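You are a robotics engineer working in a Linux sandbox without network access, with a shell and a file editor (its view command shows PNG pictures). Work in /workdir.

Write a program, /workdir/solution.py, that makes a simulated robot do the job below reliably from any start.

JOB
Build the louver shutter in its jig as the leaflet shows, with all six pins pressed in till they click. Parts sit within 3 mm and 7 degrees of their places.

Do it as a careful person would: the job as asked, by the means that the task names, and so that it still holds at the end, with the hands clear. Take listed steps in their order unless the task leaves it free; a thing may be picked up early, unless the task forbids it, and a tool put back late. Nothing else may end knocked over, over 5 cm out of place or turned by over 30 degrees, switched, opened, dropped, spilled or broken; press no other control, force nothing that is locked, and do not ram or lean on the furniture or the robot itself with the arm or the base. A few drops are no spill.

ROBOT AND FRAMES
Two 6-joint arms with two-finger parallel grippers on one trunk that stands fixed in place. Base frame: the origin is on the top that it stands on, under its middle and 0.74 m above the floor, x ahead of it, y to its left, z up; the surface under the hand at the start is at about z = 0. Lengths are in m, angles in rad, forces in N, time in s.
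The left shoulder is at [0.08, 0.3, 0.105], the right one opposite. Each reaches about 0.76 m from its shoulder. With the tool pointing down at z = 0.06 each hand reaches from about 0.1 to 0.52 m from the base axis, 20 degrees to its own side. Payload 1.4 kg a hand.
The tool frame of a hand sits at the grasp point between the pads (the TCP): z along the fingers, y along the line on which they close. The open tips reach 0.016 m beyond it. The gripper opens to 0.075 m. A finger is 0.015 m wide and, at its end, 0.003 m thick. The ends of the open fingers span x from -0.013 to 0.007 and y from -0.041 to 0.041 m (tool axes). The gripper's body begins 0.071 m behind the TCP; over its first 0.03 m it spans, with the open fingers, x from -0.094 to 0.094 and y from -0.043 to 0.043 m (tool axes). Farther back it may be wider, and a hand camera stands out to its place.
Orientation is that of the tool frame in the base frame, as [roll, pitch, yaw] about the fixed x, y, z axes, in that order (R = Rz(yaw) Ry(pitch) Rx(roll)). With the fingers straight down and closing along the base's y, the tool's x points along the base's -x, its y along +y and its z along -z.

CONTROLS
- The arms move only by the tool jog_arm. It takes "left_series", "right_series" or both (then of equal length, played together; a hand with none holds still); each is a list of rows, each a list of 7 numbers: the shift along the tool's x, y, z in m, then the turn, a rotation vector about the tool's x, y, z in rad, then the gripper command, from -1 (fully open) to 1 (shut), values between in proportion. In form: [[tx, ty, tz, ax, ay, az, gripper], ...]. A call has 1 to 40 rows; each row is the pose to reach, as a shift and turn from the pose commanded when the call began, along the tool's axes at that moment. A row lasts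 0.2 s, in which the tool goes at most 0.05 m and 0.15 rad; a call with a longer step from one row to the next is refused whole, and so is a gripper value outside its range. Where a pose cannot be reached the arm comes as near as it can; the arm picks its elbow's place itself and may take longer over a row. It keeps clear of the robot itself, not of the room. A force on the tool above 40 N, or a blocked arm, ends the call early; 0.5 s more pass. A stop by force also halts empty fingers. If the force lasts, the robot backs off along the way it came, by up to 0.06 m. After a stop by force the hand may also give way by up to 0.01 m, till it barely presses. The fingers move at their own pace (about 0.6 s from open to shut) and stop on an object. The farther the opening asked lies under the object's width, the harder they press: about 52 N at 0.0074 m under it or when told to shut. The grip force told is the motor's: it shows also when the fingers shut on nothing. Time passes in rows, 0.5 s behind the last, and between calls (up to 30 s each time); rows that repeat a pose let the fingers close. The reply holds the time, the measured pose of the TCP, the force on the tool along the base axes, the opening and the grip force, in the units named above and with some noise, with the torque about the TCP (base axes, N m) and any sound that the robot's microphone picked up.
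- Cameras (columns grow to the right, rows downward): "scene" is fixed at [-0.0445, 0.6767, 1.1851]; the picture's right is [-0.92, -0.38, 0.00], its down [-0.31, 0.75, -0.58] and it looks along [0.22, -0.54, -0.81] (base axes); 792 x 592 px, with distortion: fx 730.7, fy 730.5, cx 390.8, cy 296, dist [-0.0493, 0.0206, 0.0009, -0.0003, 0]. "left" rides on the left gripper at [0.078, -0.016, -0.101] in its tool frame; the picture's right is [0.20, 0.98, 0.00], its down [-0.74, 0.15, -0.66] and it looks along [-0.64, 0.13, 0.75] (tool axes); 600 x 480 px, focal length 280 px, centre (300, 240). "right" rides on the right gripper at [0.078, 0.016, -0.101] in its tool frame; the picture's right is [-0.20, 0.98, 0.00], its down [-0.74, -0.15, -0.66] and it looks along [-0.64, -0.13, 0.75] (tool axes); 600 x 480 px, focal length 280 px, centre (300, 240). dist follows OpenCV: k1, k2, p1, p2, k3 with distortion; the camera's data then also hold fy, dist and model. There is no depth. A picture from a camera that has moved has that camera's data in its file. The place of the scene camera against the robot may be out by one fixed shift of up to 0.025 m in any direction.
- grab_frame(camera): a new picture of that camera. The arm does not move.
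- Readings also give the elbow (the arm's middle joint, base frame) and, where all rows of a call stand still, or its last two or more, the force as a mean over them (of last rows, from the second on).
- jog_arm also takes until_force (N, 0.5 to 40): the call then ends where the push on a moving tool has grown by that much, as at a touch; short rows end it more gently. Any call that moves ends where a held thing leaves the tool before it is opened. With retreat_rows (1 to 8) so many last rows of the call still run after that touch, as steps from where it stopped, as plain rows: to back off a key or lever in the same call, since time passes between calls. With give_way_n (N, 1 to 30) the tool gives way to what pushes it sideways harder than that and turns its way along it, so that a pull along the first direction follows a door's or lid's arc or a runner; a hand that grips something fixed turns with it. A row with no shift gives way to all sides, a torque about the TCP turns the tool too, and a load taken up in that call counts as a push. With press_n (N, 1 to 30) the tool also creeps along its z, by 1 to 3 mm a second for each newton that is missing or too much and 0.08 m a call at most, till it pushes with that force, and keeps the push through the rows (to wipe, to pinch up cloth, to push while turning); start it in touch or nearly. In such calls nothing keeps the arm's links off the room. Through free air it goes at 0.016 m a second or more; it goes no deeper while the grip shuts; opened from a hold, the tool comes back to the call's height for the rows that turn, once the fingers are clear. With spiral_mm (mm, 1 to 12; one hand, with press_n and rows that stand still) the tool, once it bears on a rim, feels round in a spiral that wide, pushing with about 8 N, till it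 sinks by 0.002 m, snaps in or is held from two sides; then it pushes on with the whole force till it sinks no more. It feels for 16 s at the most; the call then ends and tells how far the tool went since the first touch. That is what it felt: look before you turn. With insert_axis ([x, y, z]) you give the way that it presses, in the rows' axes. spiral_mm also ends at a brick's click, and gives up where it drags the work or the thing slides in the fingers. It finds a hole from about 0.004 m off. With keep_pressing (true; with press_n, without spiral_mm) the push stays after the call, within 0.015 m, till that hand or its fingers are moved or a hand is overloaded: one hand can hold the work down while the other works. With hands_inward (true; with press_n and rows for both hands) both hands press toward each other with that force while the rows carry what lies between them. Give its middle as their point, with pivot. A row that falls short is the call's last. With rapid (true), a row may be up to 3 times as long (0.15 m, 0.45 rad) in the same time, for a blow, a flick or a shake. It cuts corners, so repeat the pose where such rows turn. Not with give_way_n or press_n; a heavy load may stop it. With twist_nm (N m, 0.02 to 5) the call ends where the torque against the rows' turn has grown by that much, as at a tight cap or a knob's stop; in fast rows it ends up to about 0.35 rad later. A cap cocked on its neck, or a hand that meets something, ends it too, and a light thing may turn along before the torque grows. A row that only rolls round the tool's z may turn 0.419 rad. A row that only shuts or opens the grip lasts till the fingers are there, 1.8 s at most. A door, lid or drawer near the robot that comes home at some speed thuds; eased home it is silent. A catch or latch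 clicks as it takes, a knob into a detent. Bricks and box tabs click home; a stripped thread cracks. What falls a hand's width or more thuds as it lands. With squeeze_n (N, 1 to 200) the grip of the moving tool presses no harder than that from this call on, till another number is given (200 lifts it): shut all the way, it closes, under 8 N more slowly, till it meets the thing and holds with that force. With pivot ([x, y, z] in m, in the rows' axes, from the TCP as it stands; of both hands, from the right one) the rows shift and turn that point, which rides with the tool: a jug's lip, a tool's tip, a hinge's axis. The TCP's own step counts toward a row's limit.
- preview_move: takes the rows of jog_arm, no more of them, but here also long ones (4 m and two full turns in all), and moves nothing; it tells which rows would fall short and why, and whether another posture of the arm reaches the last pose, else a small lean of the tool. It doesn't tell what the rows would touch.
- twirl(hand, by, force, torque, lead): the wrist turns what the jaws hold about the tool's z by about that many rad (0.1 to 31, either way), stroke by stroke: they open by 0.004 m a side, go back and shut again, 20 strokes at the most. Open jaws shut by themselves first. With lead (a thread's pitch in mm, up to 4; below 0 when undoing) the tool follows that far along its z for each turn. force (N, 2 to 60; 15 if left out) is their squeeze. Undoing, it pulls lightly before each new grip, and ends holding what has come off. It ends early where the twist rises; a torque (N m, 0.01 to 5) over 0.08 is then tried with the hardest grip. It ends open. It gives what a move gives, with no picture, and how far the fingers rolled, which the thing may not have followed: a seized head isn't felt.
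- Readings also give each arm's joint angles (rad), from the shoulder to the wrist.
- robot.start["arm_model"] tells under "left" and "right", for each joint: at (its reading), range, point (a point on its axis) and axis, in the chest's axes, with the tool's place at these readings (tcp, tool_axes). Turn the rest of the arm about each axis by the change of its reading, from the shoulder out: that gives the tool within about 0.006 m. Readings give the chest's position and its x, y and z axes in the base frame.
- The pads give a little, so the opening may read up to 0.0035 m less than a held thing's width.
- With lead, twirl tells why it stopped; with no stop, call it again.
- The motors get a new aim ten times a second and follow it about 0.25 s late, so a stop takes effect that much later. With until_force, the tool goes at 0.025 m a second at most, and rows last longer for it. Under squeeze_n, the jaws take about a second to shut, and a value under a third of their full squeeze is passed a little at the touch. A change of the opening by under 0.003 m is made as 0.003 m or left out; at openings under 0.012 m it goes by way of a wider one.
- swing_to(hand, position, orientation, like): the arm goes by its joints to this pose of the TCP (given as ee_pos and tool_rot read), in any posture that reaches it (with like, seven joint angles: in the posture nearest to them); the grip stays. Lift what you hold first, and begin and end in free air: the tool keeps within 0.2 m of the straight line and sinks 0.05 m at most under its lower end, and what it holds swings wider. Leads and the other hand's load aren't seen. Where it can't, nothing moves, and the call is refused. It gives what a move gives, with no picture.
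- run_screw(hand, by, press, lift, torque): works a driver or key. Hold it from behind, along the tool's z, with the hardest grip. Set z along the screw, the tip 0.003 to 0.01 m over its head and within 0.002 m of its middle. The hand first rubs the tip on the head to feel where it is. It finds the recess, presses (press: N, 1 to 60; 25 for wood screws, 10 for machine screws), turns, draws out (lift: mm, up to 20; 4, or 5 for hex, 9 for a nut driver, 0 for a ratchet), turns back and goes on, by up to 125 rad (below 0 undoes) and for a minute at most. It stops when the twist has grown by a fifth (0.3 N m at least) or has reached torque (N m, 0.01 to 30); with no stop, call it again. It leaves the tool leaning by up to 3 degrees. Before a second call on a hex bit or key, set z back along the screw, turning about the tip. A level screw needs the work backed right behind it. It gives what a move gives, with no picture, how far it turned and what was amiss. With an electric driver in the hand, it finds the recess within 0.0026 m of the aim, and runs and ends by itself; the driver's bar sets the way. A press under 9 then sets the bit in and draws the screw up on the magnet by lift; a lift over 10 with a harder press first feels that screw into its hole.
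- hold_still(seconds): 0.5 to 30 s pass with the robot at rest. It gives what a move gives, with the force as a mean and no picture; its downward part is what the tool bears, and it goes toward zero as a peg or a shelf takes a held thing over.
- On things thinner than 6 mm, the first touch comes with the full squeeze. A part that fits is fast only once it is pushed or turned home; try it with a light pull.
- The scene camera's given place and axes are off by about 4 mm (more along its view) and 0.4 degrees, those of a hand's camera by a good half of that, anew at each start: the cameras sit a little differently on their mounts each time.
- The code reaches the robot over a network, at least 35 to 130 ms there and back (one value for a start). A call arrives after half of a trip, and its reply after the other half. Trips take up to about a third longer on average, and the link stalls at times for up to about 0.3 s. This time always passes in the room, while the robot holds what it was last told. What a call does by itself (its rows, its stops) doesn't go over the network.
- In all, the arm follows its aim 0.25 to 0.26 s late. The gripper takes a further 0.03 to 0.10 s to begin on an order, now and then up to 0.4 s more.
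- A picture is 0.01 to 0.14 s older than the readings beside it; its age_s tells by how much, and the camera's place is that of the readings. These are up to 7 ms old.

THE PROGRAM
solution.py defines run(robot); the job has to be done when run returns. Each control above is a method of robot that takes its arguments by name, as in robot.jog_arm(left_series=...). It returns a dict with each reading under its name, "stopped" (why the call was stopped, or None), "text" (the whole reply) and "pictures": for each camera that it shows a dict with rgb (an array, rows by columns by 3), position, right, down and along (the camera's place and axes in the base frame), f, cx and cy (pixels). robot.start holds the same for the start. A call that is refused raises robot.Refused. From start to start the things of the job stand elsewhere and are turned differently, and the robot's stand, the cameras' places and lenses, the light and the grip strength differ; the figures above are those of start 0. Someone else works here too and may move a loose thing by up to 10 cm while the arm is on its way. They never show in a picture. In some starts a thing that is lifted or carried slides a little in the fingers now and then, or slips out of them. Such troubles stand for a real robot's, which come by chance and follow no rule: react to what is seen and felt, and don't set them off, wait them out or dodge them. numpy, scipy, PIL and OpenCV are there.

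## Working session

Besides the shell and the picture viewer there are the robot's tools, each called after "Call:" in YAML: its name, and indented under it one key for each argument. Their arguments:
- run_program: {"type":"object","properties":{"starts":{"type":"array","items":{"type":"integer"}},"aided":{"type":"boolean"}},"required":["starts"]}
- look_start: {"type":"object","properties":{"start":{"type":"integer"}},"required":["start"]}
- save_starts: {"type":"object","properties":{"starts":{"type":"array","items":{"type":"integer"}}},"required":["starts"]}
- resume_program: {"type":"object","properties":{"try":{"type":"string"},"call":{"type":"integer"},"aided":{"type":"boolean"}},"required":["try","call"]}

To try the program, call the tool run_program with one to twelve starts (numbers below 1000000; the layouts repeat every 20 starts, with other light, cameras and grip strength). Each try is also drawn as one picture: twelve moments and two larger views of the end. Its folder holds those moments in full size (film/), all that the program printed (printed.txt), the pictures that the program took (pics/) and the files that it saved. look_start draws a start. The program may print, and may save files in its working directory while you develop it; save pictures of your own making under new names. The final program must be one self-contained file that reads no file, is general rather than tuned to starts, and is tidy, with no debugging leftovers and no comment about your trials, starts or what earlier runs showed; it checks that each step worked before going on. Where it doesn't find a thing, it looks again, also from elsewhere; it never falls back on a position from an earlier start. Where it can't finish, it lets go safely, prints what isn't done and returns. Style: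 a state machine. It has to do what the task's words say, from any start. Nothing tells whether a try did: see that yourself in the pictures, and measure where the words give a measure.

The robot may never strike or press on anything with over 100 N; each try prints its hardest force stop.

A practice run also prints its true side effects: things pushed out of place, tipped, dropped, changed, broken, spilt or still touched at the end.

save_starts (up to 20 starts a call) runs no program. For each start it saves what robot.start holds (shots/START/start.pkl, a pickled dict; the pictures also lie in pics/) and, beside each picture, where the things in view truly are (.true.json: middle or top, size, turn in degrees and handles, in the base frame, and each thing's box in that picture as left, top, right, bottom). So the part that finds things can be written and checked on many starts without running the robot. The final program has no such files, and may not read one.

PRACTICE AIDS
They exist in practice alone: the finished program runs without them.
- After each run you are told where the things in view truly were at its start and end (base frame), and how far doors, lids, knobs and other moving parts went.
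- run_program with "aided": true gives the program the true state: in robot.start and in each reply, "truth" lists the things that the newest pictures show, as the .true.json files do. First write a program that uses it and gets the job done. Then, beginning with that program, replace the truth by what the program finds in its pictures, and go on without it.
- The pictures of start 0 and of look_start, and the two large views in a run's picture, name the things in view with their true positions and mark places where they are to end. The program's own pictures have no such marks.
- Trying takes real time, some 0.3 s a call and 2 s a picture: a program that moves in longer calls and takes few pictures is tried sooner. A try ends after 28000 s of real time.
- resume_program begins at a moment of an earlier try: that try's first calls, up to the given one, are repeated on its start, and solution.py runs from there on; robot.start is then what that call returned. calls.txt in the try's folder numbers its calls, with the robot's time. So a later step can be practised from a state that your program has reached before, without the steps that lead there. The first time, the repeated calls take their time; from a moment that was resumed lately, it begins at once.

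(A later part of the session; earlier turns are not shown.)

Call:
run_program:
  starts: [41,42,43,44,47,48,49,50,51,52,56,57]

```text
start 41: the program ran to its end; ended at 1723 s after 643 calls; force stops 0; side effects: none; picture: runs/027_start41/film.png
truly, at the start (base frame, m): louver slat middle [0.284, 0.295, 0.028], turned -90.0 degrees; louver slat middle [0.284, 0.335, 0.028], turned -90.0 degrees; louver slat middle [0.284, 0.375, 0.028], turned -90.0 degrees; louver slat middle [0.284, 0.415, 0.028], turned -90.0 degrees; louver slat middle [0.284, 0.455, 0.028], turned -90.0 degrees; louver slat middle [0.284, -0.205, 0.028], turned -90.0 degrees; louver slat middle [0.284, -0.245, 0.028], turned -90.0 degrees; louver slat middle [0.284, -0.285, 0.028], turned -90.0 degrees; louver slat middle [0.284, -0.325, 0.028], turned -90.0 degrees; louver slat middle [0.284, -0.365, 0.028], turned -90.0 degrees; middle rail middle [0.446, 0.365, 0.035], turned 0.0 degrees; cover strip middle [0.431, 0.045, 0.028], turned -90.0 degrees; cover strip middle [0.495, 0.045, 0.028], turned -90.0 degrees; strip pin middle [0.319, -0.436, 0.007], turned -118.0 degrees; strip pin middle [0.497, -0.185, 0.02], turned 172.0 degrees; strip pin middle [0.516, -0.378, 0.02], turned -124.0 degrees
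truly, at the end (base frame, m): louver slat middle [0.283, 0.182, 0.027], turned 90.0 degrees; louver slat middle [0.283, 0.157, 0.027], turned -90.0 degrees; louver slat middle [0.283, 0.133, 0.027], turned -90.0 degrees; louver slat middle [0.283, 0.108, 0.027], turned 90.0 degrees; louver slat middle [0.283, 0.084, 0.027], turned 90.0 degrees; louver slat middle [0.283, 0.011, 0.027], turned -90.0 degrees; louver slat middle [0.283, -0.013, 0.027], turned -90.0 degrees; louver slat middle [0.283, -0.038, 0.027], turned -90.0 degrees; louver slat middle [0.283, -0.062, 0.027], turned -90.0 degrees; louver slat middle [0.283, -0.087, 0.027], turned -90.0 degrees; middle rail middle [0.283, 0.045, 0.028], turned -90.0 degrees; cover strip middle [0.2, 0.044, 0.045], turned -90.0 degrees; cover strip middle [0.367, 0.044, 0.045], turned -90.0 degrees; strip pin middle [0.199, -0.125, 0.047], turned -165.0 degrees; strip pin middle [0.199, 0.215, 0.046], turned -173.0 degrees; strip pin middle [0.367, -0.125, 0.046], turned -132.0 degrees
trouble: the pin does not go in
trouble: the fingers do not have the pin as planned
trouble: the pin lies otherwise than planned for
trouble: the left camera does not show the pin in the other hand
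the shutter is built

start 42: the program ran to its end; ended at 1562 s after 590 calls; force stops 0; side effects: none; picture: runs/027_start42/film.png
truly, at the start (base frame, m): louver slat middle [0.284, 0.295, 0.028], turned -90.0 degrees; louver slat middle [0.284, 0.335, 0.028], turned -90.0 degrees; louver slat middle [0.284, 0.375, 0.028], turned -90.0 degrees; louver slat middle [0.284, 0.415, 0.028], turned -90.0 degrees; louver slat middle [0.284, 0.455, 0.028], turned -90.0 degrees; louver slat middle [0.284, -0.205, 0.028], turned -90.0 degrees; louver slat middle [0.284, -0.245, 0.028], turned -90.0 degrees; louver slat middle [0.284, -0.285, 0.028], turned -90.0 degrees; louver slat middle [0.284, -0.325, 0.028], turned -90.0 degrees; louver slat middle [0.284, -0.365, 0.028], turned -90.0 degrees; middle rail middle [0.446, 0.365, 0.035], turned 0.0 degrees; cover strip middle [0.431, 0.045, 0.028], turned -90.0 degrees; cover strip middle [0.495, 0.045, 0.028], turned -90.0 degrees; strip pin middle [0.392, -0.279, 0.019], turned 155.0 degrees; strip pin middle [0.471, -0.361, 0.019], turned -99.0 degrees; strip pin middle [0.506, -0.301, 0.02], turned 88.0 degrees
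truly, at the end (base frame, m): louver slat middle [0.283, 0.182, 0.027], turned 90.0 degrees; louver slat middle [0.283, 0.158, 0.027], turned -90.0 degrees; louver slat middle [0.284, 0.133, 0.027], turned -90.0 degrees; louver slat middle [0.284, 0.109, 0.027], turned -90.0 degrees; louver slat middle [0.284, 0.084, 0.027], turned 90.0 degrees; louver slat middle [0.283, 0.012, 0.027], turned -90.0 degrees; louver slat middle [0.284, -0.013, 0.027], turned -90.0 degrees; louver slat middle [0.284, -0.037, 0.027], turned -90.0 degrees; louver slat middle [0.284, -0.062, 0.027], turned -90.0 degrees; louver slat middle [0.284, -0.087, 0.027], turned -90.0 degrees; middle rail middle [0.283, 0.045, 0.028], turned -90.0 degrees; cover strip middle [0.2, 0.044, 0.045], turned -90.0 degrees; cover strip middle [0.368, 0.045, 0.045], turned -90.0 degrees; strip pin middle [0.368, 0.215, 0.047], turned 12.0 degrees; strip pin middle [0.2, 0.045, 0.046], turned -42.0 degrees; strip pin middle [0.2, 0.215, 0.046], turned -141.0 degrees
the shutter is built

start 43: the program ran to its end; ended at 1646 s after 589 calls; force stops 0; side effects: none; picture: runs/027_start43/film.png
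truly, at the start (base frame, m): louver slat middle [0.284, 0.295, 0.028], turned -90.0 degrees; louver slat middle [0.284, 0.335, 0.028], turned -90.0 degrees; louver slat middle [0.284, 0.375, 0.028], turned -90.0 degrees; louver slat middle [0.284, 0.415, 0.028], turned -90.0 degrees; louver slat middle [0.284, 0.455, 0.028], turned -90.0 degrees; louver slat middle [0.284, -0.205, 0.028], turned -90.0 degrees; louver slat middle [0.284, -0.245, 0.028], turned -90.0 degrees; louver slat middle [0.284, -0.285, 0.028], turned -90.0 degrees; louver slat middle [0.284, -0.325, 0.028], turned -90.0 degrees; louver slat middle [0.284, -0.365, 0.028], turned -90.0 degrees; middle rail middle [0.446, 0.365, 0.035], turned 0.0 degrees; cover strip middle [0.431, 0.045, 0.028], turned -90.0 degrees; cover strip middle [0.495, 0.045, 0.028], turned -90.0 degrees; strip pin middle [0.195, -0.165, 0.02], turned 167.0 degrees; strip pin middle [0.518, -0.392, 0.02], turned 148.0 degrees; strip pin middle [0.509, -0.364, 0.02], turned -22.0 degrees
truly, at the end (base frame, m): louver slat middle [0.284, 0.182, 0.027], turned 90.0 degrees; louver slat middle [0.284, 0.157, 0.027], turned 90.0 degrees; louver slat middle [0.284, 0.133, 0.027], turned -90.0 degrees; louver slat middle [0.284, 0.108, 0.027], turned 90.0 degrees; louver slat middle [0.284, 0.084, 0.027], turned -90.0 degrees; louver slat middle [0.285, 0.011, 0.027], turned -90.0 degrees; louver slat middle [0.285, -0.013, 0.027], turned -90.0 degrees; louver slat middle [0.284, -0.038, 0.027], turned -90.0 degrees; louver slat middle [0.285, -0.062, 0.027], turned -90.0 degrees; louver slat middle [0.285, -0.087, 0.027], turned -90.0 degrees; middle rail middle [0.285, 0.045, 0.028], turned -90.0 degrees; cover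 strip middle [0.201, 0.046, 0.045], turned -90.0 degrees; cover strip middle [0.368, 0.045, 0.045], turned -90.0 degrees; strip pin middle [0.201, 0.045, 0.046], turned -108.0 degrees; strip pin middle [0.369, -0.125, 0.046], turned -139.0 degrees; strip pin middle [0.368, 0.215, 0.046], turned 92.0 degrees
trouble: a pin is not where it was
trouble: the pin lies otherwise than planned for
the shutter is built

start 44: the program ran to its end; ended at 1798 s after 651 calls; force stops 0; side effects: none; picture: runs/027_start44/film.png
truly, at the start (base frame, m): louver slat middle [0.284, 0.295, 0.028], turned -90.0 degrees; louver slat middle [0.284, 0.335, 0.028], turned -90.0 degrees; louver slat middle [0.284, 0.375, 0.028], turned -90.0 degrees; louver slat middle [0.284, 0.415, 0.028], turned -90.0 degrees; louver slat middle [0.284, 0.455, 0.028], turned -90.0 degrees; louver slat middle [0.284, -0.205, 0.028], turned -90.0 degrees; louver slat middle [0.284, -0.245, 0.028], turned -90.0 degrees; louver slat middle [0.284, -0.285, 0.028], turned -90.0 degrees; louver slat middle [0.284, -0.325, 0.028], turned -90.0 degrees; louver slat middle [0.284, -0.365, 0.028], turned -90.0 degrees; middle rail middle [0.446, 0.365, 0.035], turned 0.0 degrees; cover strip middle [0.431, 0.045, 0.028], turned -90.0 degrees; cover strip middle [0.495, 0.045, 0.028], turned -90.0 degrees; strip pin middle [0.228, -0.395, 0.02], turned 99.0 degrees; strip pin middle [0.448, -0.188, 0.019], turned 79.0 degrees; strip pin middle [0.519, -0.401, 0.02], turned 89.0 degrees
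truly, at the end (base frame, m): louver slat middle [0.283, 0.182, 0.027], turned 90.0 degrees; louver slat middle [0.284, 0.158, 0.027], turned 90.0 degrees; louver slat middle [0.284, 0.133, 0.027], turned -90.0 degrees; louver slat middle [0.284, 0.109, 0.027], turned 90.0 degrees; louver slat middle [0.284, 0.084, 0.027], turned -90.0 degrees; louver slat middle [0.285, 0.012, 0.027], turned -90.0 degrees; louver slat middle [0.284, -0.013, 0.027], turned -90.0 degrees; louver slat middle [0.285, -0.037, 0.027], turned -90.0 degrees; louver slat middle [0.285, -0.062, 0.027], turned -90.0 degrees; louver slat middle [0.285, -0.086, 0.027], turned -90.0 degrees; middle rail middle [0.284, 0.045, 0.028], turned -90.0 degrees; cover strip middle [0.201, 0.044, 0.045], turned -90.0 degrees; cover strip middle [0.369, 0.046, 0.045], turned -90.0 degrees; strip pin middle [0.368, 0.045, 0.047], turned 160.0 degrees; strip pin middle [0.2, 0.215, 0.046], turned 99.0 degrees; strip pin middle [0.368, 0.216, 0.047], turned -111.0 degrees
trouble: the pin lies otherwise than planned for
trouble: a pin is not where it was
trouble: a pin is not where it was
trouble: the pin lies otherwise than planned for
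trouble: the pin lies otherwise than planned for
trouble: the fingers do not have the pin as planned
trouble: the pin lies otherwise than planned for
the shutter is built

start 47: the program ran to its end; ended at 1983 s after 718 calls; force stops 0; side effects: none; picture: runs/027_start47/film.png
truly, at the start (base frame, m): louver slat middle [0.284, 0.245, 0.028], turned -90.0 degrees; louver slat middle [0.284, 0.285, 0.028], turned -90.0 degrees; louver slat middle [0.284, 0.325, 0.028], turned -90.0 degrees; louver slat middle [0.284, 0.365, 0.028], turned -90.0 degrees; louver slat middle [0.284, 0.405, 0.028], turned -90.0 degrees; louver slat middle [0.284, -0.255, 0.028], turned -90.0 degrees; louver slat middle [0.284, -0.295, 0.028], turned -90.0 degrees; louver slat middle [0.284, -0.335, 0.028], turned -90.0 degrees; louver slat middle [0.284, -0.375, 0.028], turned -90.0 degrees; louver slat middle [0.284, -0.415, 0.028], turned -90.0 degrees; middle rail middle [0.446, 0.315, 0.035], turned 0.0 degrees; cover strip middle [0.431, -0.005, 0.028], turned -90.0 degrees; cover strip middle [0.495, -0.005, 0.028], turned -90.0 degrees; strip pin middle [0.395, -0.242, 0.02], turned -91.0 degrees; strip pin middle [0.538, -0.323, 0.008], turned -118.0 degrees; strip pin middle [0.45, -0.447, 0.02], turned 16.0 degrees
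truly, at the end (base frame, m): louver slat middle [0.284, 0.132, 0.027], turned 90.0 degrees; louver slat middle [0.284, 0.108, 0.027], turned -90.0 degrees; louver slat middle [0.284, 0.083, 0.027], turned -90.0 degrees; louver slat middle [0.284, 0.059, 0.027], turned -90.0 degrees; louver slat middle [0.284, 0.034, 0.027], turned -90.0 degrees; louver slat middle [0.284, -0.038, 0.027], turned -90.0 degrees; louver slat middle [0.284, -0.063, 0.027], turned -90.0 degrees; louver slat middle [0.284, -0.087, 0.027], turned -90.0 degrees; louver slat middle [0.283, -0.112, 0.027], turned -90.0 degrees; louver slat middle [0.283, -0.136, 0.027], turned -90.0 degrees; middle rail middle [0.284, -0.004, 0.028], turned -90.0 degrees; cover strip middle [0.201, -0.005, 0.045], turned -90.0 degrees; cover strip middle [0.368, -0.005, 0.045], turned 90.0 degrees; strip pin middle [0.368, -0.175, 0.046], turned -173.0 degrees; strip pin middle [0.2, -0.005, 0.046], turned -44.0 degrees; strip pin middle [0.201, 0.165, 0.047], turned -11.0 degrees
trouble: the slat 5 is not in its seat
trouble: the arm falls short
trouble: the slat does not enter its grooves
trouble: the slat does not enter its grooves
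trouble: the slat does not enter its grooves
trouble: the slat does not enter its grooves
trouble: the slat does not enter its grooves
trouble: the part has to be taken anew
the shutter is built

start 48: the program ran to its end; ended at 1625 s after 604 calls; force stops 0; side effects: none; picture: runs/027_start48/film.png
truly, at the start (base frame, m): louver slat middle [0.284, 0.195, 0.028], turned -90.0 degrees; louver slat middle [0.284, 0.235, 0.028], turned -90.0 degrees; louver slat middle [0.284, 0.275, 0.028], turned -90.0 degrees; louver slat middle [0.284, 0.315, 0.028], turned -90.0 degrees; louver slat middle [0.284, 0.355, 0.028], turned -90.0 degrees; louver slat middle [0.284, -0.305, 0.028], turned -90.0 degrees; louver slat middle [0.284, -0.345, 0.028], turned -90.0 degrees; louver slat middle [0.284, -0.385, 0.028], turned -90.0 degrees; louver slat middle [0.284, -0.425, 0.028], turned -90.0 degrees; louver slat middle [0.284, -0.465, 0.028], turned -90.0 degrees; middle rail middle [0.446, 0.265, 0.035], turned 0.0 degrees; cover strip middle [0.431, -0.055, 0.028], turned -90.0 degrees; cover strip middle [0.495, -0.055, 0.028], turned -90.0 degrees; strip pin middle [0.408, -0.519, 0.007], turned -93.0 degrees; strip pin middle [0.401, -0.466, 0.02], turned -17.0 degrees; strip pin middle [0.436, -0.266, 0.02], turned 26.0 degrees
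truly, at the end (base frame, m): louver slat middle [0.283, 0.058, 0.027], turned 90.0 degrees; louver slat middle [0.283, 0.034, 0.027], turned -90.0 degrees; louver slat middle [0.284, 0.009, 0.027], turned 90.0 degrees; louver slat middle [0.284, -0.015, 0.027], turned -90.0 degrees; louver slat middle [0.284, -0.088, 0.027], turned -90.0 degrees; louver slat middle [0.284, -0.112, 0.027], turned -90.0 degrees; louver slat middle [0.284, -0.137, 0.027], turned -90.0 degrees; louver slat middle [0.284, -0.161, 0.027], turned -90.0 degrees; louver slat middle [0.284, -0.186, 0.027], turned -90.0 degrees; middle rail middle [0.283, -0.055, 0.028], turned 90.0 degrees; cover strip middle [0.2, -0.055, 0.045], turned -90.0 degrees; cover strip middle [0.368, -0.053, 0.045], turned -90.0 degrees; strip pin middle [0.2, -0.225, 0.046], turned -173.0 degrees; strip pin middle [0.2, 0.115, 0.046], turned 28.0 degrees; strip pin middle [0.368, -0.224, 0.047], turned 47.0 degrees; strip pin middle [0.368, -0.054, 0.046], turned 14.0 degrees
trouble: the slat does not enter its grooves
the shutter is built

start 49: the program ran to its end; ended at 1594 s after 595 calls; force stops 0; side effects: none; picture: runs/027_start49/film.png
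truly, at the start (base frame, m): louver slat middle [0.284, 0.295, 0.028], turned -90.0 degrees; louver slat middle [0.284, 0.335, 0.028], turned -90.0 degrees; louver slat middle [0.284, 0.375, 0.028], turned -90.0 degrees; louver slat middle [0.284, 0.415, 0.028], turned -90.0 degrees; louver slat middle [0.284, 0.455, 0.028], turned -90.0 degrees; louver slat middle [0.284, -0.205, 0.028], turned -90.0 degrees; louver slat middle [0.284, -0.245, 0.028], turned -90.0 degrees; louver slat middle [0.284, -0.285, 0.028], turned -90.0 degrees; louver slat middle [0.284, -0.325, 0.028], turned -90.0 degrees; louver slat middle [0.284, -0.365, 0.028], turned -90.0 degrees; middle rail middle [0.446, 0.365, 0.035], turned 0.0 degrees; cover strip middle [0.431, 0.045, 0.028], turned -90.0 degrees; cover strip middle [0.495, 0.045, 0.028], turned -90.0 degrees; strip pin middle [0.386, -0.23, 0.02], turned -64.0 degrees; strip pin middle [0.475, -0.184, 0.02], turned 101.0 degrees; strip pin middle [0.442, -0.396, 0.02], turned 121.0 degrees
truly, at the end (base frame, m): louver slat middle [0.284, 0.182, 0.027], turned 90.0 degrees; louver slat middle [0.284, 0.157, 0.027], turned -90.0 degrees; louver slat middle [0.283, 0.133, 0.027], turned -90.0 degrees; louver slat middle [0.283, 0.108, 0.027], turned 90.0 degrees; louver slat middle [0.284, 0.084, 0.027], turned -90.0 degrees; louver slat middle [0.283, 0.011, 0.027], turned -90.0 degrees; louver slat middle [0.283, -0.013, 0.027], turned -90.0 degrees; louver slat middle [0.283, -0.038, 0.027], turned -90.0 degrees; louver slat middle [0.283, -0.062, 0.027], turned -90.0 degrees; louver slat middle [0.283, -0.087, 0.027], turned -90.0 degrees; middle rail middle [0.284, 0.045, 0.028], turned -90.0 degrees; cover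 strip middle [0.2, 0.044, 0.045], turned -90.0 degrees; cover strip middle [0.368, 0.044, 0.045], turned -90.0 degrees; strip pin middle [0.368, 0.045, 0.047], turned 36.0 degrees; strip pin middle [0.2, 0.045, 0.046], turned 172.0 degrees; strip pin middle [0.2, 0.215, 0.046], turned -152.0 degrees
truly, parts that move: brown touch-up box right back ear turns from 90 (shut) to 0 (open) degrees: 0 at the start, 0 to 0 on the way, 0 at the end; brown touch-up box right side turns from 90 (shut) to 0 (open) degrees: 0 at the start, 0 to 0 on the way, 0 at the end; brown touch-up box right front ear turns from 90 (shut) to 0 (open) degrees: -0 at the start, -0 to -0 on the way, -0 at the end
the shutter is built

start 50: the program ran to its end; ended at 1636 s after 597 calls; force stops 0; side effects: none; picture: runs/027_start50/film.png
truly, at the start (base frame, m): louver slat middle [0.284, 0.295, 0.028], turned -90.0 degrees; louver slat middle [0.284, 0.335, 0.028], turned -90.0 degrees; louver slat middle [0.284, 0.375, 0.028], turned -90.0 degrees; louver slat middle [0.284, 0.415, 0.028], turned -90.0 degrees; louver slat middle [0.284, 0.455, 0.028], turned -90.0 degrees; louver slat middle [0.284, -0.205, 0.028], turned -90.0 degrees; louver slat middle [0.284, -0.245, 0.028], turned -90.0 degrees; louver slat middle [0.284, -0.285, 0.028], turned -90.0 degrees; louver slat middle [0.284, -0.325, 0.028], turned -90.0 degrees; louver slat middle [0.284, -0.365, 0.028], turned -90.0 degrees; middle rail middle [0.446, 0.365, 0.035], turned 0.0 degrees; cover strip middle [0.431, 0.045, 0.028], turned -90.0 degrees; cover strip middle [0.495, 0.045, 0.028], turned -90.0 degrees; strip pin middle [0.395, -0.369, 0.02], turned -166.0 degrees; strip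 pin middle [0.285, -0.411, 0.007], turned 111.0 degrees; strip pin middle [0.207, -0.172, 0.02], turned -118.0 degrees
truly, at the end (base frame, m): louver slat middle [0.283, 0.181, 0.027], turned -90.0 degrees; louver slat middle [0.284, 0.157, 0.027], turned -90.0 degrees; louver slat middle [0.283, 0.132, 0.027], turned 90.0 degrees; louver slat middle [0.284, 0.108, 0.027], turned -90.0 degrees; louver slat middle [0.284, 0.083, 0.027], turned -90.0 degrees; louver slat middle [0.284, 0.011, 0.027], turned -90.0 degrees; louver slat middle [0.284, -0.014, 0.027], turned -90.0 degrees; louver slat middle [0.284, -0.038, 0.027], turned -90.0 degrees; louver slat middle [0.285, -0.063, 0.027], turned -90.0 degrees; louver slat middle [0.284, -0.087, 0.027], turned -90.0 degrees; middle rail middle [0.284, 0.044, 0.028], turned -90.0 degrees; cover strip middle [0.2, 0.044, 0.045], turned -90.0 degrees; cover strip middle [0.368, 0.044, 0.045], turned -90.0 degrees; strip pin middle [0.368, -0.125, 0.047], turned -161.0 degrees; strip pin middle [0.2, 0.044, 0.046], turned 34.0 degrees; strip pin middle [0.368, 0.045, 0.047], turned 17.0 degrees
trouble: the rail does not go in
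trouble: the slat does not go in
the shutter is built

start 51: the program ran to its end; ended at 1726 s after 627 calls; force stops 0; side effects: none; picture: runs/027_start51/film.png
truly, at the start (base frame, m): louver slat middle [0.284, 0.295, 0.028], turned -90.0 degrees; louver slat middle [0.284, 0.335, 0.028], turned -90.0 degrees; louver slat middle [0.284, 0.375, 0.028], turned -90.0 degrees; louver slat middle [0.284, 0.415, 0.028], turned -90.0 degrees; louver slat middle [0.284, 0.455, 0.028], turned -90.0 degrees; louver slat middle [0.284, -0.205, 0.028], turned -90.0 degrees; louver slat middle [0.284, -0.245, 0.028], turned -90.0 degrees; louver slat middle [0.284, -0.285, 0.028], turned -90.0 degrees; louver slat middle [0.284, -0.325, 0.028], turned -90.0 degrees; louver slat middle [0.284, -0.365, 0.028], turned -90.0 degrees; middle rail middle [0.446, 0.365, 0.035], turned 0.0 degrees; cover strip middle [0.431, 0.045, 0.028], turned -90.0 degrees; cover strip middle [0.495, 0.045, 0.028], turned -90.0 degrees; strip pin middle [0.447, -0.189, 0.019], turned 79.0 degrees; strip pin middle [0.509, -0.212, 0.02], turned -167.0 degrees; strip pin middle [0.404, -0.374, 0.019], turned -161.0 degrees
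truly, at the end (base frame, m): louver slat middle [0.284, 0.182, 0.027], turned 90.0 degrees; louver slat middle [0.284, 0.158, 0.027], turned -90.0 degrees; louver slat middle [0.284, 0.133, 0.027], turned 90.0 degrees; louver slat middle [0.283, 0.109, 0.027], turned -90.0 degrees; louver slat middle [0.284, 0.084, 0.027], turned -90.0 degrees; louver slat middle [0.284, 0.012, 0.027], turned -90.0 degrees; louver slat middle [0.283, -0.013, 0.027], turned -90.0 degrees; louver slat middle [0.283, -0.037, 0.027], turned -90.0 degrees; louver slat middle [0.283, -0.062, 0.027], turned -90.0 degrees; louver slat middle [0.284, -0.086, 0.027], turned -90.0 degrees; middle rail middle [0.284, 0.045, 0.028], turned -90.0 degrees; cover strip middle [0.2, 0.046, 0.045], turned 90.0 degrees; cover strip middle [0.367, 0.044, 0.045], turned -90.0 degrees; strip pin middle [0.2, 0.045, 0.047], turned 110.0 degrees; strip pin middle [0.2, 0.215, 0.046], turned 79.0 degrees; strip pin middle [0.2, -0.125, 0.046], turned 9.0 degrees
trouble: the rail does not go in
trouble: the pin lies otherwise than planned for
the shutter is built

start 52: the program ran to its end; ended at 1659 s after 616 calls; force stops 0; side effects: none; picture: runs/027_start52/film.png
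truly, at the start (base frame, m): louver slat middle [0.284, 0.195, 0.028], turned -90.0 degrees; louver slat middle [0.284, 0.235, 0.028], turned -90.0 degrees; louver slat middle [0.284, 0.275, 0.028], turned -90.0 degrees; louver slat middle [0.284, 0.315, 0.028], turned -90.0 degrees; louver slat middle [0.284, 0.355, 0.028], turned -90.0 degrees; louver slat middle [0.284, -0.305, 0.028], turned -90.0 degrees; louver slat middle [0.284, -0.345, 0.028], turned -90.0 degrees; louver slat middle [0.284, -0.385, 0.028], turned -90.0 degrees; louver slat middle [0.284, -0.425, 0.028], turned -90.0 degrees; louver slat middle [0.284, -0.465, 0.028], turned -90.0 degrees; middle rail middle [0.446, 0.265, 0.035], turned 0.0 degrees; cover strip middle [0.431, -0.055, 0.028], turned -90.0 degrees; cover strip middle [0.495, -0.055, 0.028], turned -90.0 degrees; strip pin middle [0.443, -0.287, 0.02], turned 126.0 degrees; strip pin middle [0.503, -0.301, 0.02], turned 78.0 degrees; strip pin middle [0.342, -0.502, 0.02], turned -153.0 degrees
truly, at the end (base frame, m): louver slat middle [0.283, 0.058, 0.027], turned -90.0 degrees; louver slat middle [0.284, 0.034, 0.027], turned -90.0 degrees; louver slat middle [0.283, 0.009, 0.027], turned 90.0 degrees; louver slat middle [0.283, -0.015, 0.027], turned -90.0 degrees; louver slat middle [0.283, -0.088, 0.027], turned -90.0 degrees; louver slat middle [0.283, -0.112, 0.027], turned -90.0 degrees; louver slat middle [0.283, -0.137, 0.027], turned -90.0 degrees; louver slat middle [0.283, -0.161, 0.027], turned -90.0 degrees; louver slat middle [0.283, -0.186, 0.027], turned -90.0 degrees; middle rail middle [0.283, -0.055, 0.028], turned 90.0 degrees; cover strip middle [0.2, -0.053, 0.045], turned -90.0 degrees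; cover strip middle [0.367, -0.054, 0.045], turned -90.0 degrees; strip pin middle [0.367, -0.225, 0.046], turned -159.0 degrees; strip pin middle [0.368, -0.055, 0.046], turned -128.0 degrees; strip pin middle [0.2, -0.054, 0.047], turned -84.0 degrees; strip pin middle [0.199, -0.224, 0.046], turned 152.0 degrees
trouble: the pin does not go in
trouble: the pin does not go in
trouble: the pin does not go in
trouble: the pin does not go in
the shutter is built

start 56: the program ran to its end; ended at 1691 s after 629 calls; force stops 0; side effects: none; picture: runs/027_start56/film.png
truly, at the start (base frame, m): louver slat middle [0.284, 0.195, 0.028], turned -90.0 degrees; louver slat middle [0.284, 0.235, 0.028], turned -90.0 degrees; louver slat middle [0.284, 0.275, 0.028], turned -90.0 degrees; louver slat middle [0.284, 0.315, 0.028], turned -90.0 degrees; louver slat middle [0.284, 0.355, 0.028], turned -90.0 degrees; louver slat middle [0.284, -0.305, 0.028], turned -90.0 degrees; louver slat middle [0.284, -0.345, 0.028], turned -90.0 degrees; louver slat middle [0.284, -0.385, 0.028], turned -90.0 degrees; louver slat middle [0.284, -0.425, 0.028], turned -90.0 degrees; louver slat middle [0.284, -0.465, 0.028], turned -90.0 degrees; middle rail middle [0.446, 0.265, 0.035], turned 0.0 degrees; cover strip middle [0.431, -0.055, 0.028], turned -90.0 degrees; cover strip middle [0.495, -0.055, 0.028], turned -90.0 degrees; strip pin middle [0.347, -0.5, 0.02], turned 10.0 degrees; strip pin middle [0.445, -0.495, 0.02], turned 137.0 degrees; strip pin middle [0.539, -0.382, 0.007], turned 24.0 degrees
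truly, at the end (base frame, m): louver slat middle [0.284, 0.083, 0.027], turned 90.0 degrees; louver slat middle [0.283, 0.058, 0.027], turned 90.0 degrees; louver slat middle [0.284, 0.034, 0.027], turned 90.0 degrees; louver slat middle [0.284, 0.009, 0.027], turned -90.0 degrees; louver slat middle [0.284, -0.015, 0.027], turned 90.0 degrees; louver slat middle [0.284, -0.088, 0.027], turned -90.0 degrees; louver slat middle [0.284, -0.112, 0.027], turned -90.0 degrees; louver slat middle [0.284, -0.137, 0.027], turned -90.0 degrees; louver slat middle [0.284, -0.161, 0.027], turned -90.0 degrees; louver slat middle [0.284, -0.186, 0.027], turned -90.0 degrees; middle rail middle [0.284, -0.055, 0.028], turned 90.0 degrees; cover strip middle [0.2, -0.054, 0.045], turned -90.0 degrees; cover strip middle [0.369, -0.054, 0.045], turned -90.0 degrees; strip pin middle [0.2, -0.055, 0.046], turned -146.0 degrees; strip pin middle [0.368, -0.225, 0.046], turned -158.0 degrees; strip pin middle [0.368, -0.055, 0.046], turned 69.0 degrees
trouble: the rail does not go in
trouble: the slat 5 is not in its seat
the shutter is built

start 57: the program ran to its end; ended at 1810 s after 662 calls; force stops 0; side effects: none; picture: runs/027_start57/film.png
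truly, at the start (base frame, m): louver slat middle [0.284, 0.195, 0.028], turned -90.0 degrees; louver slat middle [0.284, 0.235, 0.028], turned -90.0 degrees; louver slat middle [0.284, 0.275, 0.028], turned -90.0 degrees; louver slat middle [0.284, 0.315, 0.028], turned -90.0 degrees; louver slat middle [0.284, 0.355, 0.028], turned -90.0 degrees; louver slat middle [0.284, -0.305, 0.028], turned -90.0 degrees; louver slat middle [0.284, -0.345, 0.028], turned -90.0 degrees; louver slat middle [0.284, -0.385, 0.028], turned -90.0 degrees; louver slat middle [0.284, -0.425, 0.028], turned -90.0 degrees; louver slat middle [0.284, -0.465, 0.028], turned -90.0 degrees; middle rail middle [0.446, 0.265, 0.035], turned 0.0 degrees; cover strip middle [0.431, -0.055, 0.028], turned -90.0 degrees; cover strip middle [0.495, -0.055, 0.028], turned -90.0 degrees; strip pin middle [0.466, -0.262, 0.02], turned 159.0 degrees; strip pin middle [0.522, -0.466, 0.02], turned 5.0 degrees; strip pin middle [0.463, -0.478, 0.02], turned -61.0 degrees
truly, at the end (base frame, m): louver slat middle [0.283, 0.058, 0.027], turned 90.0 degrees; louver slat middle [0.283, 0.033, 0.027], turned 90.0 degrees; louver slat middle [0.284, 0.009, 0.027], turned 90.0 degrees; louver slat middle [0.283, -0.016, 0.027], turned -90.0 degrees; louver slat middle [0.283, -0.088, 0.027], turned -90.0 degrees; louver slat middle [0.283, -0.113, 0.027], turned -90.0 degrees; louver slat middle [0.283, -0.137, 0.027], turned -90.0 degrees; louver slat middle [0.283, -0.162, 0.027], turned -90.0 degrees; louver slat middle [0.283, -0.186, 0.027], turned -90.0 degrees; middle rail middle [0.283, -0.055, 0.028], turned 90.0 degrees; cover strip middle [0.199, -0.055, 0.045], turned 90.0 degrees; cover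 strip middle [0.367, -0.056, 0.045], turned -90.0 degrees; strip pin middle [0.368, -0.225, 0.047], turned -159.0 degrees; strip pin middle [0.2, -0.055, 0.046], turned 169.0 degrees; strip pin middle [0.2, -0.225, 0.046], turned -101.0 degrees; strip pin middle [0.367, -0.055, 0.046], turned -156.0 degrees
trouble: the fingers do not have the pin as planned
trouble: the pin lies otherwise than planned for
the shutter is built
```

```bash
cd /workdir; ls runs/027_start48 runs/027_start48/film; grep RECOVER runs/027_*/log.txt | sed 's/runs.027_//; s/log.txt//'; cat tmp/lg.sh; cat tmp/v.py | head -30
```

```text
runs/027_start48:
calls.txt
film
film.png
log.pkl
log.txt
pics
printed.txt
solution.py

runs/027_start48/film:
00_0s.png
01_37s.png
02_103s.png
03_157s.png
04_231s.png
05_379s.png
06_530s.png
07_825s.png
08_976s.png
09_1146s.png
10_1413s.png
11_1625s.png
start41/:481 RECOVER t=1280 cpu=98 pin 3 the pin does not go in
start41/:504 RECOVER t=1335 cpu=103 pin 4 the fingers do not have the pin as planned
start41/:543 RECOVER t=1431 cpu=112 pin 5 the pin lies otherwise than planned for
start41/:597 RECOVER t=1592 cpu=132 pin 6 the left camera does not show the pin in the other hand
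start43/:497 RECOVER t=1366 cpu=127 pin 5 a pin is not where it was
start43/:502 RECOVER t=1383 cpu=134 pin 5 the pin lies otherwise than planned for
start44/:400 RECOVER t=1085 cpu=71 pin 2 the pin lies otherwise than planned for
start44/:474 RECOVER t=1292 cpu=91 pin 4 a pin is not where it was
start44/:522 RECOVER t=1431 cpu=109 pin 5 a pin is not where it was
start44/:530 RECOVER t=1454 cpu=123 pin 5 the pin lies otherwise than planned for
start44/:535 RECOVER t=1463 cpu=125 pin 5 the pin lies otherwise than planned for
start44/:548 RECOVER t=1500 cpu=134 pin 5 the fingers do not have the pin as planned
start44/:553 RECOVER t=1507 cpu=140 pin 5 the pin lies otherwise than planned for
start47/:204 RECOVER t=556 cpu=35 slat 5 the slat 5 is not in its seat
start47/:229 RECOVER t=624 cpu=40 slat 5 the arm falls short
start47/:250 RECOVER t=681 cpu=43 slat 5 the slat does not enter its grooves
start47/:261 RECOVER t=713 cpu=44 slat 5 the slat does not enter its grooves
start47/:273 RECOVER t=748 cpu=45 slat 5 the slat does not enter its grooves
start47/:284 RECOVER t=779 cpu=46 slat 5 the slat does not enter its grooves
start47/:295 RECOVER t=810 cpu=47 slat 5 the slat does not enter its grooves
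start47/:302 RECOVER t=829 cpu=48 slat 5 the part has to be taken anew
start48/:71 RECOVER t=172 cpu=13 slat 1 the slat does not enter its grooves
start50/:42 RECOVER t=91 cpu=7 middle rail the rail does not go in
start50/:283 RECOVER t=768 cpu=45 slat 9 the slat does not go in
start51/:42 RECOVER t=91 cpu=7 middle rail the rail does not go in
start51/:471 RECOVER t=1292 cpu=84 pin 3 the pin lies otherwise than planned for
start52/:433 RECOVER t=1173 cpu=109 pin 2 the pin does not go in
start52/:444 RECOVER t=1197 cpu=109 pin 2 the pin does not go in
start52/:595 RECOVER t=1615 cpu=142 pin 6 the pin does not go in
start52/:603 RECOVER t=1630 cpu=142 pin 6 the pin does not go in
start56/:41 RECOVER t=88 cpu=7 middle rail the rail does not go in
start56/:217 RECOVER t=569 cpu=34 slat 5 the slat 5 is not in its seat
start57/:613 RECOVER t=1680 cpu=138 pin 6 the fingers do not have the pin as planned
start57/:618 RECOVER t=1686 cpu=142 pin 6 the pin lies otherwise than planned for
#!/bin/bash
# lg.sh run from to : log lines between calls
awk -v a=$2 -v b=$3 '$1>=a && $1<=b' /workdir/runs/$1/log.txt | grep -v "TEXT ..stops so far[^,]*, [^,]*$" | grep -v "${4:-orient ok\|CHOOSE}" | cut -c1-170
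from dev import *
# v.py run cols scale idx... [k=kinds] [c=x0,y0,x1,y1]
LOG,V=load(sys.argv[1]); a=[x for x in sys.argv[4:] if '=' not in x]; o=dict(x.split('=') for x in sys.argv[4:] if '=' in x); sc=float(sys.argv[3])
if not a: print([(e['tag'],e['n']) for e in V.values()]); sys.exit()
ims=[overlay(V[int(i)],sc,o['k'].split(',') if 'k' in o else None) if o.get('k')!='none' else draw(mkview(V[int(i)])[0],[],sc) for i in a]
if 'c' in o:
    x0,y0,x1,y1=(int(int(x)*sc) for x in o['c'].split(',')); ims=[im[y0:y1,x0:x1].copy() for im in ims]
    for im,i in zip(ims,a): cv2.putText(im,'%s %s'%(V[int(i)]['tag'],V[int(i)]['n']),(5,18),0,0.6,(0,255,255),2)
tile(ims,int(sys.argv[2]),'a.png')
```

View /workdir/runs/027_start48/film.png

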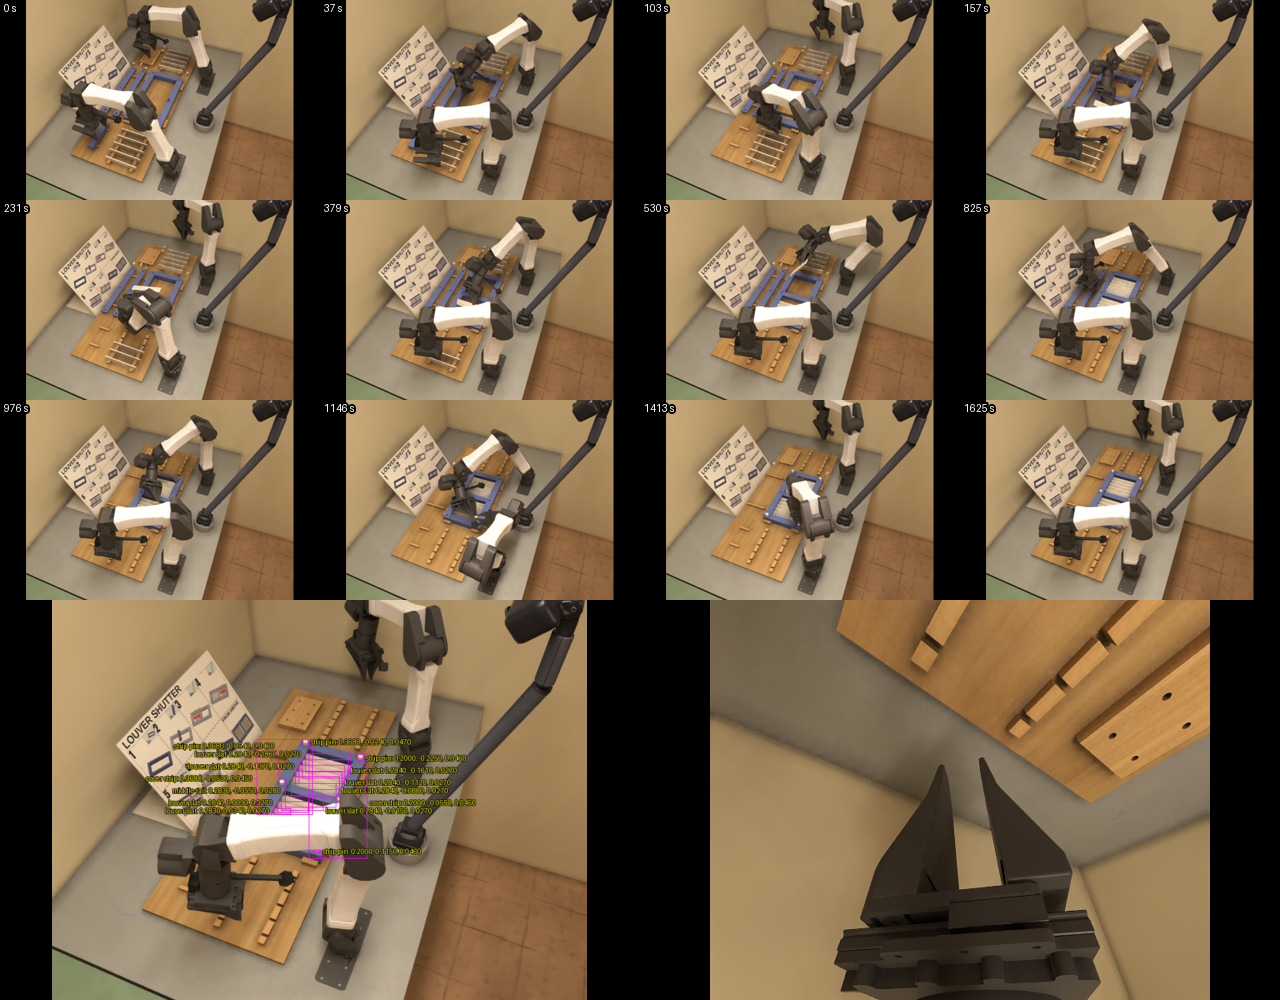

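```bash
cd /workdir/tmp; for s in 50 51 56; do echo == $s; ./lg.sh 027_start$s 30 56; done; head -5 ../runs/027_start48/calls.txt | cut -c1-200; grep -c snap ../runs/027_start48/calls.txt
```

```text
== 50
30       rail at [162.5 320.1 34.5] ok 94 0.92 81 / 100 0.98 105 [0.5 0.1 -0.3 -0.6 0.1 0.1]
31    l pick_up<fetch miss [-0.4 0.7 0.4 -0.0 0.1 0.0] F [-1.8 0.4 -0.4] 0.048
34       rail held ok 67 0.94 65 / 69 0.97 67 [0.1 -0.6 -1.0 -0.0 0.3 -0.2]
34 ROUTE t=62 cpu=6 middle rail 
34 FIT t=62 cpu=6 middle rail 
36       rail held ok 58 0.82 54 / 60 0.85 58 [0.1 -0.1 -0.1 -0.0 -0.1 0.1]
37    l settle<approach<rail<fit<fit miss [-0.6 -0.6 -0.0 -0.2 0.2 -0.1] F [0.8 0.5 -0.9] 0.027
38       rail held ok 68 0.94 60 / 69 0.96 73 [0.0 -0.3 -1.3 -0.0 -0.4 0.1]
39    l push<rail<fit<fit miss [5.3 -0.5 2.5 -0.2 -1.7 -0.3] F [-0.3 3.3 5.3] 0.027
40    l push<rail<fit<fit miss [3.6 -0.5 0.8 -0.1 -1.2 0.2] F [-1.3 0.0 2.2] 0.027
41    l push<rail<fit<fit miss [-1.9 1.3 10.3 -0.4 0.0 -0.0] F [-1.5 1.1 25.9] 0.027
42 RECOVER t=91 cpu=7 middle rail the rail does not go in
44 ROUTE t=93 cpu=7 middle rail 
44 FIT t=93 cpu=7 middle rail 
46       rail held ok 40 0.74 29 / 41 0.84 36 [-1.5 0.3 -0.7 0.0 -7.3 -0.3]
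47    l settle<approach<rail<fit<fit miss [0.1 -0.0 -0.6 0.1 -0.1 0.0] F [1.2 0.9 0.5] 0.027
48       rail held ok 49 0.92 47 / 47 0.92 45 [-0.1 0.1 0.0 -0.0 -0.5 -0.0]
49    l push<rail<fit<fit miss [1.7 -0.6 -0.2 -0.2 -0.5 0.1] F [-1.9 1.8 -1.6] 0.027
50    l push<rail<fit<fit miss [1.4 -0.4 0.3 -0.0 -0.6 0.0] F [-2.9 2.8 -2.0] 0.027
51    l push<rail<fit<fit miss [-1.0 -0.4 2.3 -0.2 0.3 0.2] F [-2.1 2.4 2.6] 0.027
53 CHECK t=119 cpu=8 middle rail 
54       rail at [0.4 1.1 24.1] ok 82 0.87 43 / 73 0.95 64 [0.7 0.5 -3.8 -1.1 -1.7 -0.4]
54 JUDGE t=119 cpu=8 middle rail 
54   OFF middle rail [0.7 0.5 -3.8 -1.1 -1.7 -0.4] [1.2 -1.4]
54 FETCH t=119 cpu=10 slat 1 
54   plan left sides 0.00 [0.0 250.0 27.5] [0.00 0.00 -1.00]
56       slat at [-0.6 250.4 27.5] ok 107 0.98 105 / 107 0.98 107 [-0.6 0.4 0.0 0.1 -0.1 0.0]
== 51
30       rail at [162.2 320.1 34.2] ok 101 0.99 108 / 91 0.91 92 [0.2 0.1 -0.6 -0.1 -0.3 -0.0]
31    l pick_up<fetch miss [-0.9 -0.0 -0.5 -0.2 0.2 0.0] F [-0.3 -0.5 -0.1] 0.048
34       rail held ok 65 0.83 63 / 65 0.83 64 [1.2 -0.5 -1.3 0.0 0.2 -0.0]
34 ROUTE t=62 cpu=6 middle rail 
34 FIT t=62 cpu=6 middle rail 
36       rail held ok 62 0.82 49 / 61 0.80 55 [0.0 -0.0 0.1 0.0 -0.1 0.1]
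37    l settle<approach<rail<fit<fit miss [-0.6 -0.6 -0.3 0.1 0.2 -0.2] F [-2.1 1.8 -1.3] 0.027
38       rail held ok 64 0.84 46 / 67 0.91 63 [0.0 -0.5 -2.0 0.0 -0.7 0.1]
39    l push<rail<fit<fit miss [4.9 -0.9 0.8 0.1 -1.4 0.1] F [-1.2 3.3 -0.5] 0.027
40    l push<rail<fit<fit miss [4.2 -0.6 0.1 0.0 -1.1 0.5] F [-2.3 1.7 1.0] 0.027
41    l push<rail<fit<fit miss [-0.7 1.0 10.1 -0.3 -0.3 0.1] F [-1.0 0.5 25.3] 0.027
42 RECOVER t=91 cpu=7 middle rail the rail does not go in
44 ROUTE t=93 cpu=8 middle rail 
44 FIT t=93 cpu=8 middle rail 
46       rail held ok 59 0.81 50 / 61 0.85 55 [-1.5 0.2 -1.0 -0.0 -8.1 -0.1]
47    l settle<approach<rail<fit<fit miss [-0.1 0.1 -1.2 0.2 0.1 0.2] F [2.9 -3.3 -0.7] 0.027
48    l settle<approach<rail<fit<fit miss [-0.3 0.3 -0.7 -0.1 0.1 -0.2] F [-0.6 0.5 -0.6] 0.027
49       rail held ok 66 0.93 61 / 67 0.94 65 [0.1 -0.0 -1.0 -0.0 -1.5 0.1]
50    l push<rail<fit<fit miss [2.3 -0.5 1.2 -0.1 -0.3 0.0] F [-2.7 2.5 -1.2] 0.027
51    l push<rail<fit<fit miss [1.4 -0.6 0.2 0.1 -0.5 0.1] F [-2.8 2.0 -1.2] 0.027
52    l push<rail<fit<fit miss [-0.5 -0.7 3.0 -0.3 0.0 0.0] F [-1.4 2.1 5.9] 0.027
54 CHECK t=122 cpu=8 middle rail 
55       rail at [-0.5 -0.4 29.4] ok 82 0.85 40 / 83 0.87 66 [-1.0 -0.3 1.5 0.9 1.5 0.2]
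55 JUDGE t=122 cpu=9 middle rail 
55   OFF middle rail [-1.0 -0.3 1.5 0.9 1.5 0.2] [1.4 3.7]
55 PRESS t=122 cpu=9 middle rail 
== 56
30       rail at [162.0 319.2 33.2] ok 64 0.65 21 / 78 0.78 66 [-0.0 -0.8 -1.6 -0.6 1.2 -0.3]
31    l pick_up<fetch miss [-0.2 0.1 -0.8 0.1 0.1 0.0] F [2.3 0.2 0.8] 0.0479
34       rail held ok 52 0.68 32 / 56 0.72 38 [1.2 -0.1 -1.2 -0.0 0.4 -0.2]
34 ROUTE t=63 cpu=6 middle rail 
34 FIT t=63 cpu=6 middle rail 
36       rail held ok 64 0.85 52 / 67 0.88 60 [0.0 0.0 -0.1 0.0 -0.7 0.2]
37    l settle<approach<rail<fit<fit miss [0.2 0.0 -0.0 -0.1 0.3 0.0] F [0.5 -0.7 -0.3] 0.0271
38       rail held ok 69 0.88 54 / 68 0.87 64 [0.2 -0.1 0.2 -0.1 1.4 -0.2]
39    l push<rail<fit<fit miss [2.1 0.9 3.4 -0.1 -0.6 -0.5] F [1.4 1.9 4.7] 0.0271
40    l push<rail<fit<fit miss [2.5 1.6 5.4 0.2 -0.9 0.3] F [-1.6 3.0 7.3] 0.0271
41 RECOVER t=88 cpu=7 middle rail the rail does not go in
43 ROUTE t=90 cpu=7 middle rail 
43 FIT t=90 cpu=7 middle rail 
45       rail held ok 62 0.79 61 / 63 0.81 66 [0.1 0.0 -0.0 -0.0 1.2 0.4]
46    l settle<approach<rail<fit<fit miss [-0.2 -0.3 0.8 -0.1 0.1 -0.1] F [-0.5 -0.6 -0.7] 0.0271
47       rail held ok 73 0.95 67 / 73 0.95 67 [0.2 -0.3 -0.5 -0.1 0.2 -0.0]
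48    l push<rail<fit<fit miss [4.0 0.2 4.1 -0.1 -1.0 -0.4] F [1.9 0.5 5.2] 0.0271
49    l push<rail<fit<fit miss [1.7 -0.8 -1.8 0.0 -0.7 0.1] F [0.2 -0.6 -1.9] 0.0271
50    l push<rail<fit<fit miss [1.3 0.1 1.5 -0.1 -0.7 0.2] F [-0.1 -2.8 4.8] 0.0271
52 CHECK t=116 cpu=8 middle rail 
53       rail at [0.0 -0.6 29.1] ok 76 0.86 57 / 75 0.85 62 [-0.5 -0.6 1.2 1.8 0.1 0.0]
53 JUDGE t=116 cpu=8 middle rail 
53   OFF middle rail [-0.5 -0.6 1.2 1.8 0.1 0.0] [1.0 1.7]
53 FETCH t=116 cpu=9 slat 1 
53   plan left sides 0.00 [0.0 250.0 27.5] [0.00 0.00 -1.00]
55       slat at [-0.5 250.0 27.6] ok 105 0.95 99 / 107 0.97 107 [-0.5 0.0 0.1 0.1 -0.1 0.1]
56    l pick_up<fetch miss [-0.5 0.4 0.6 0.2 -0.2 0.0] F [0.5 0.0 -0.7] 0.0221
1 0.3 s grab_frame
2 2.1 s grab_frame
3 5.4 s jog_arm
4 5.7 s grab_frame
5 8.8 s jog_arm
0
```

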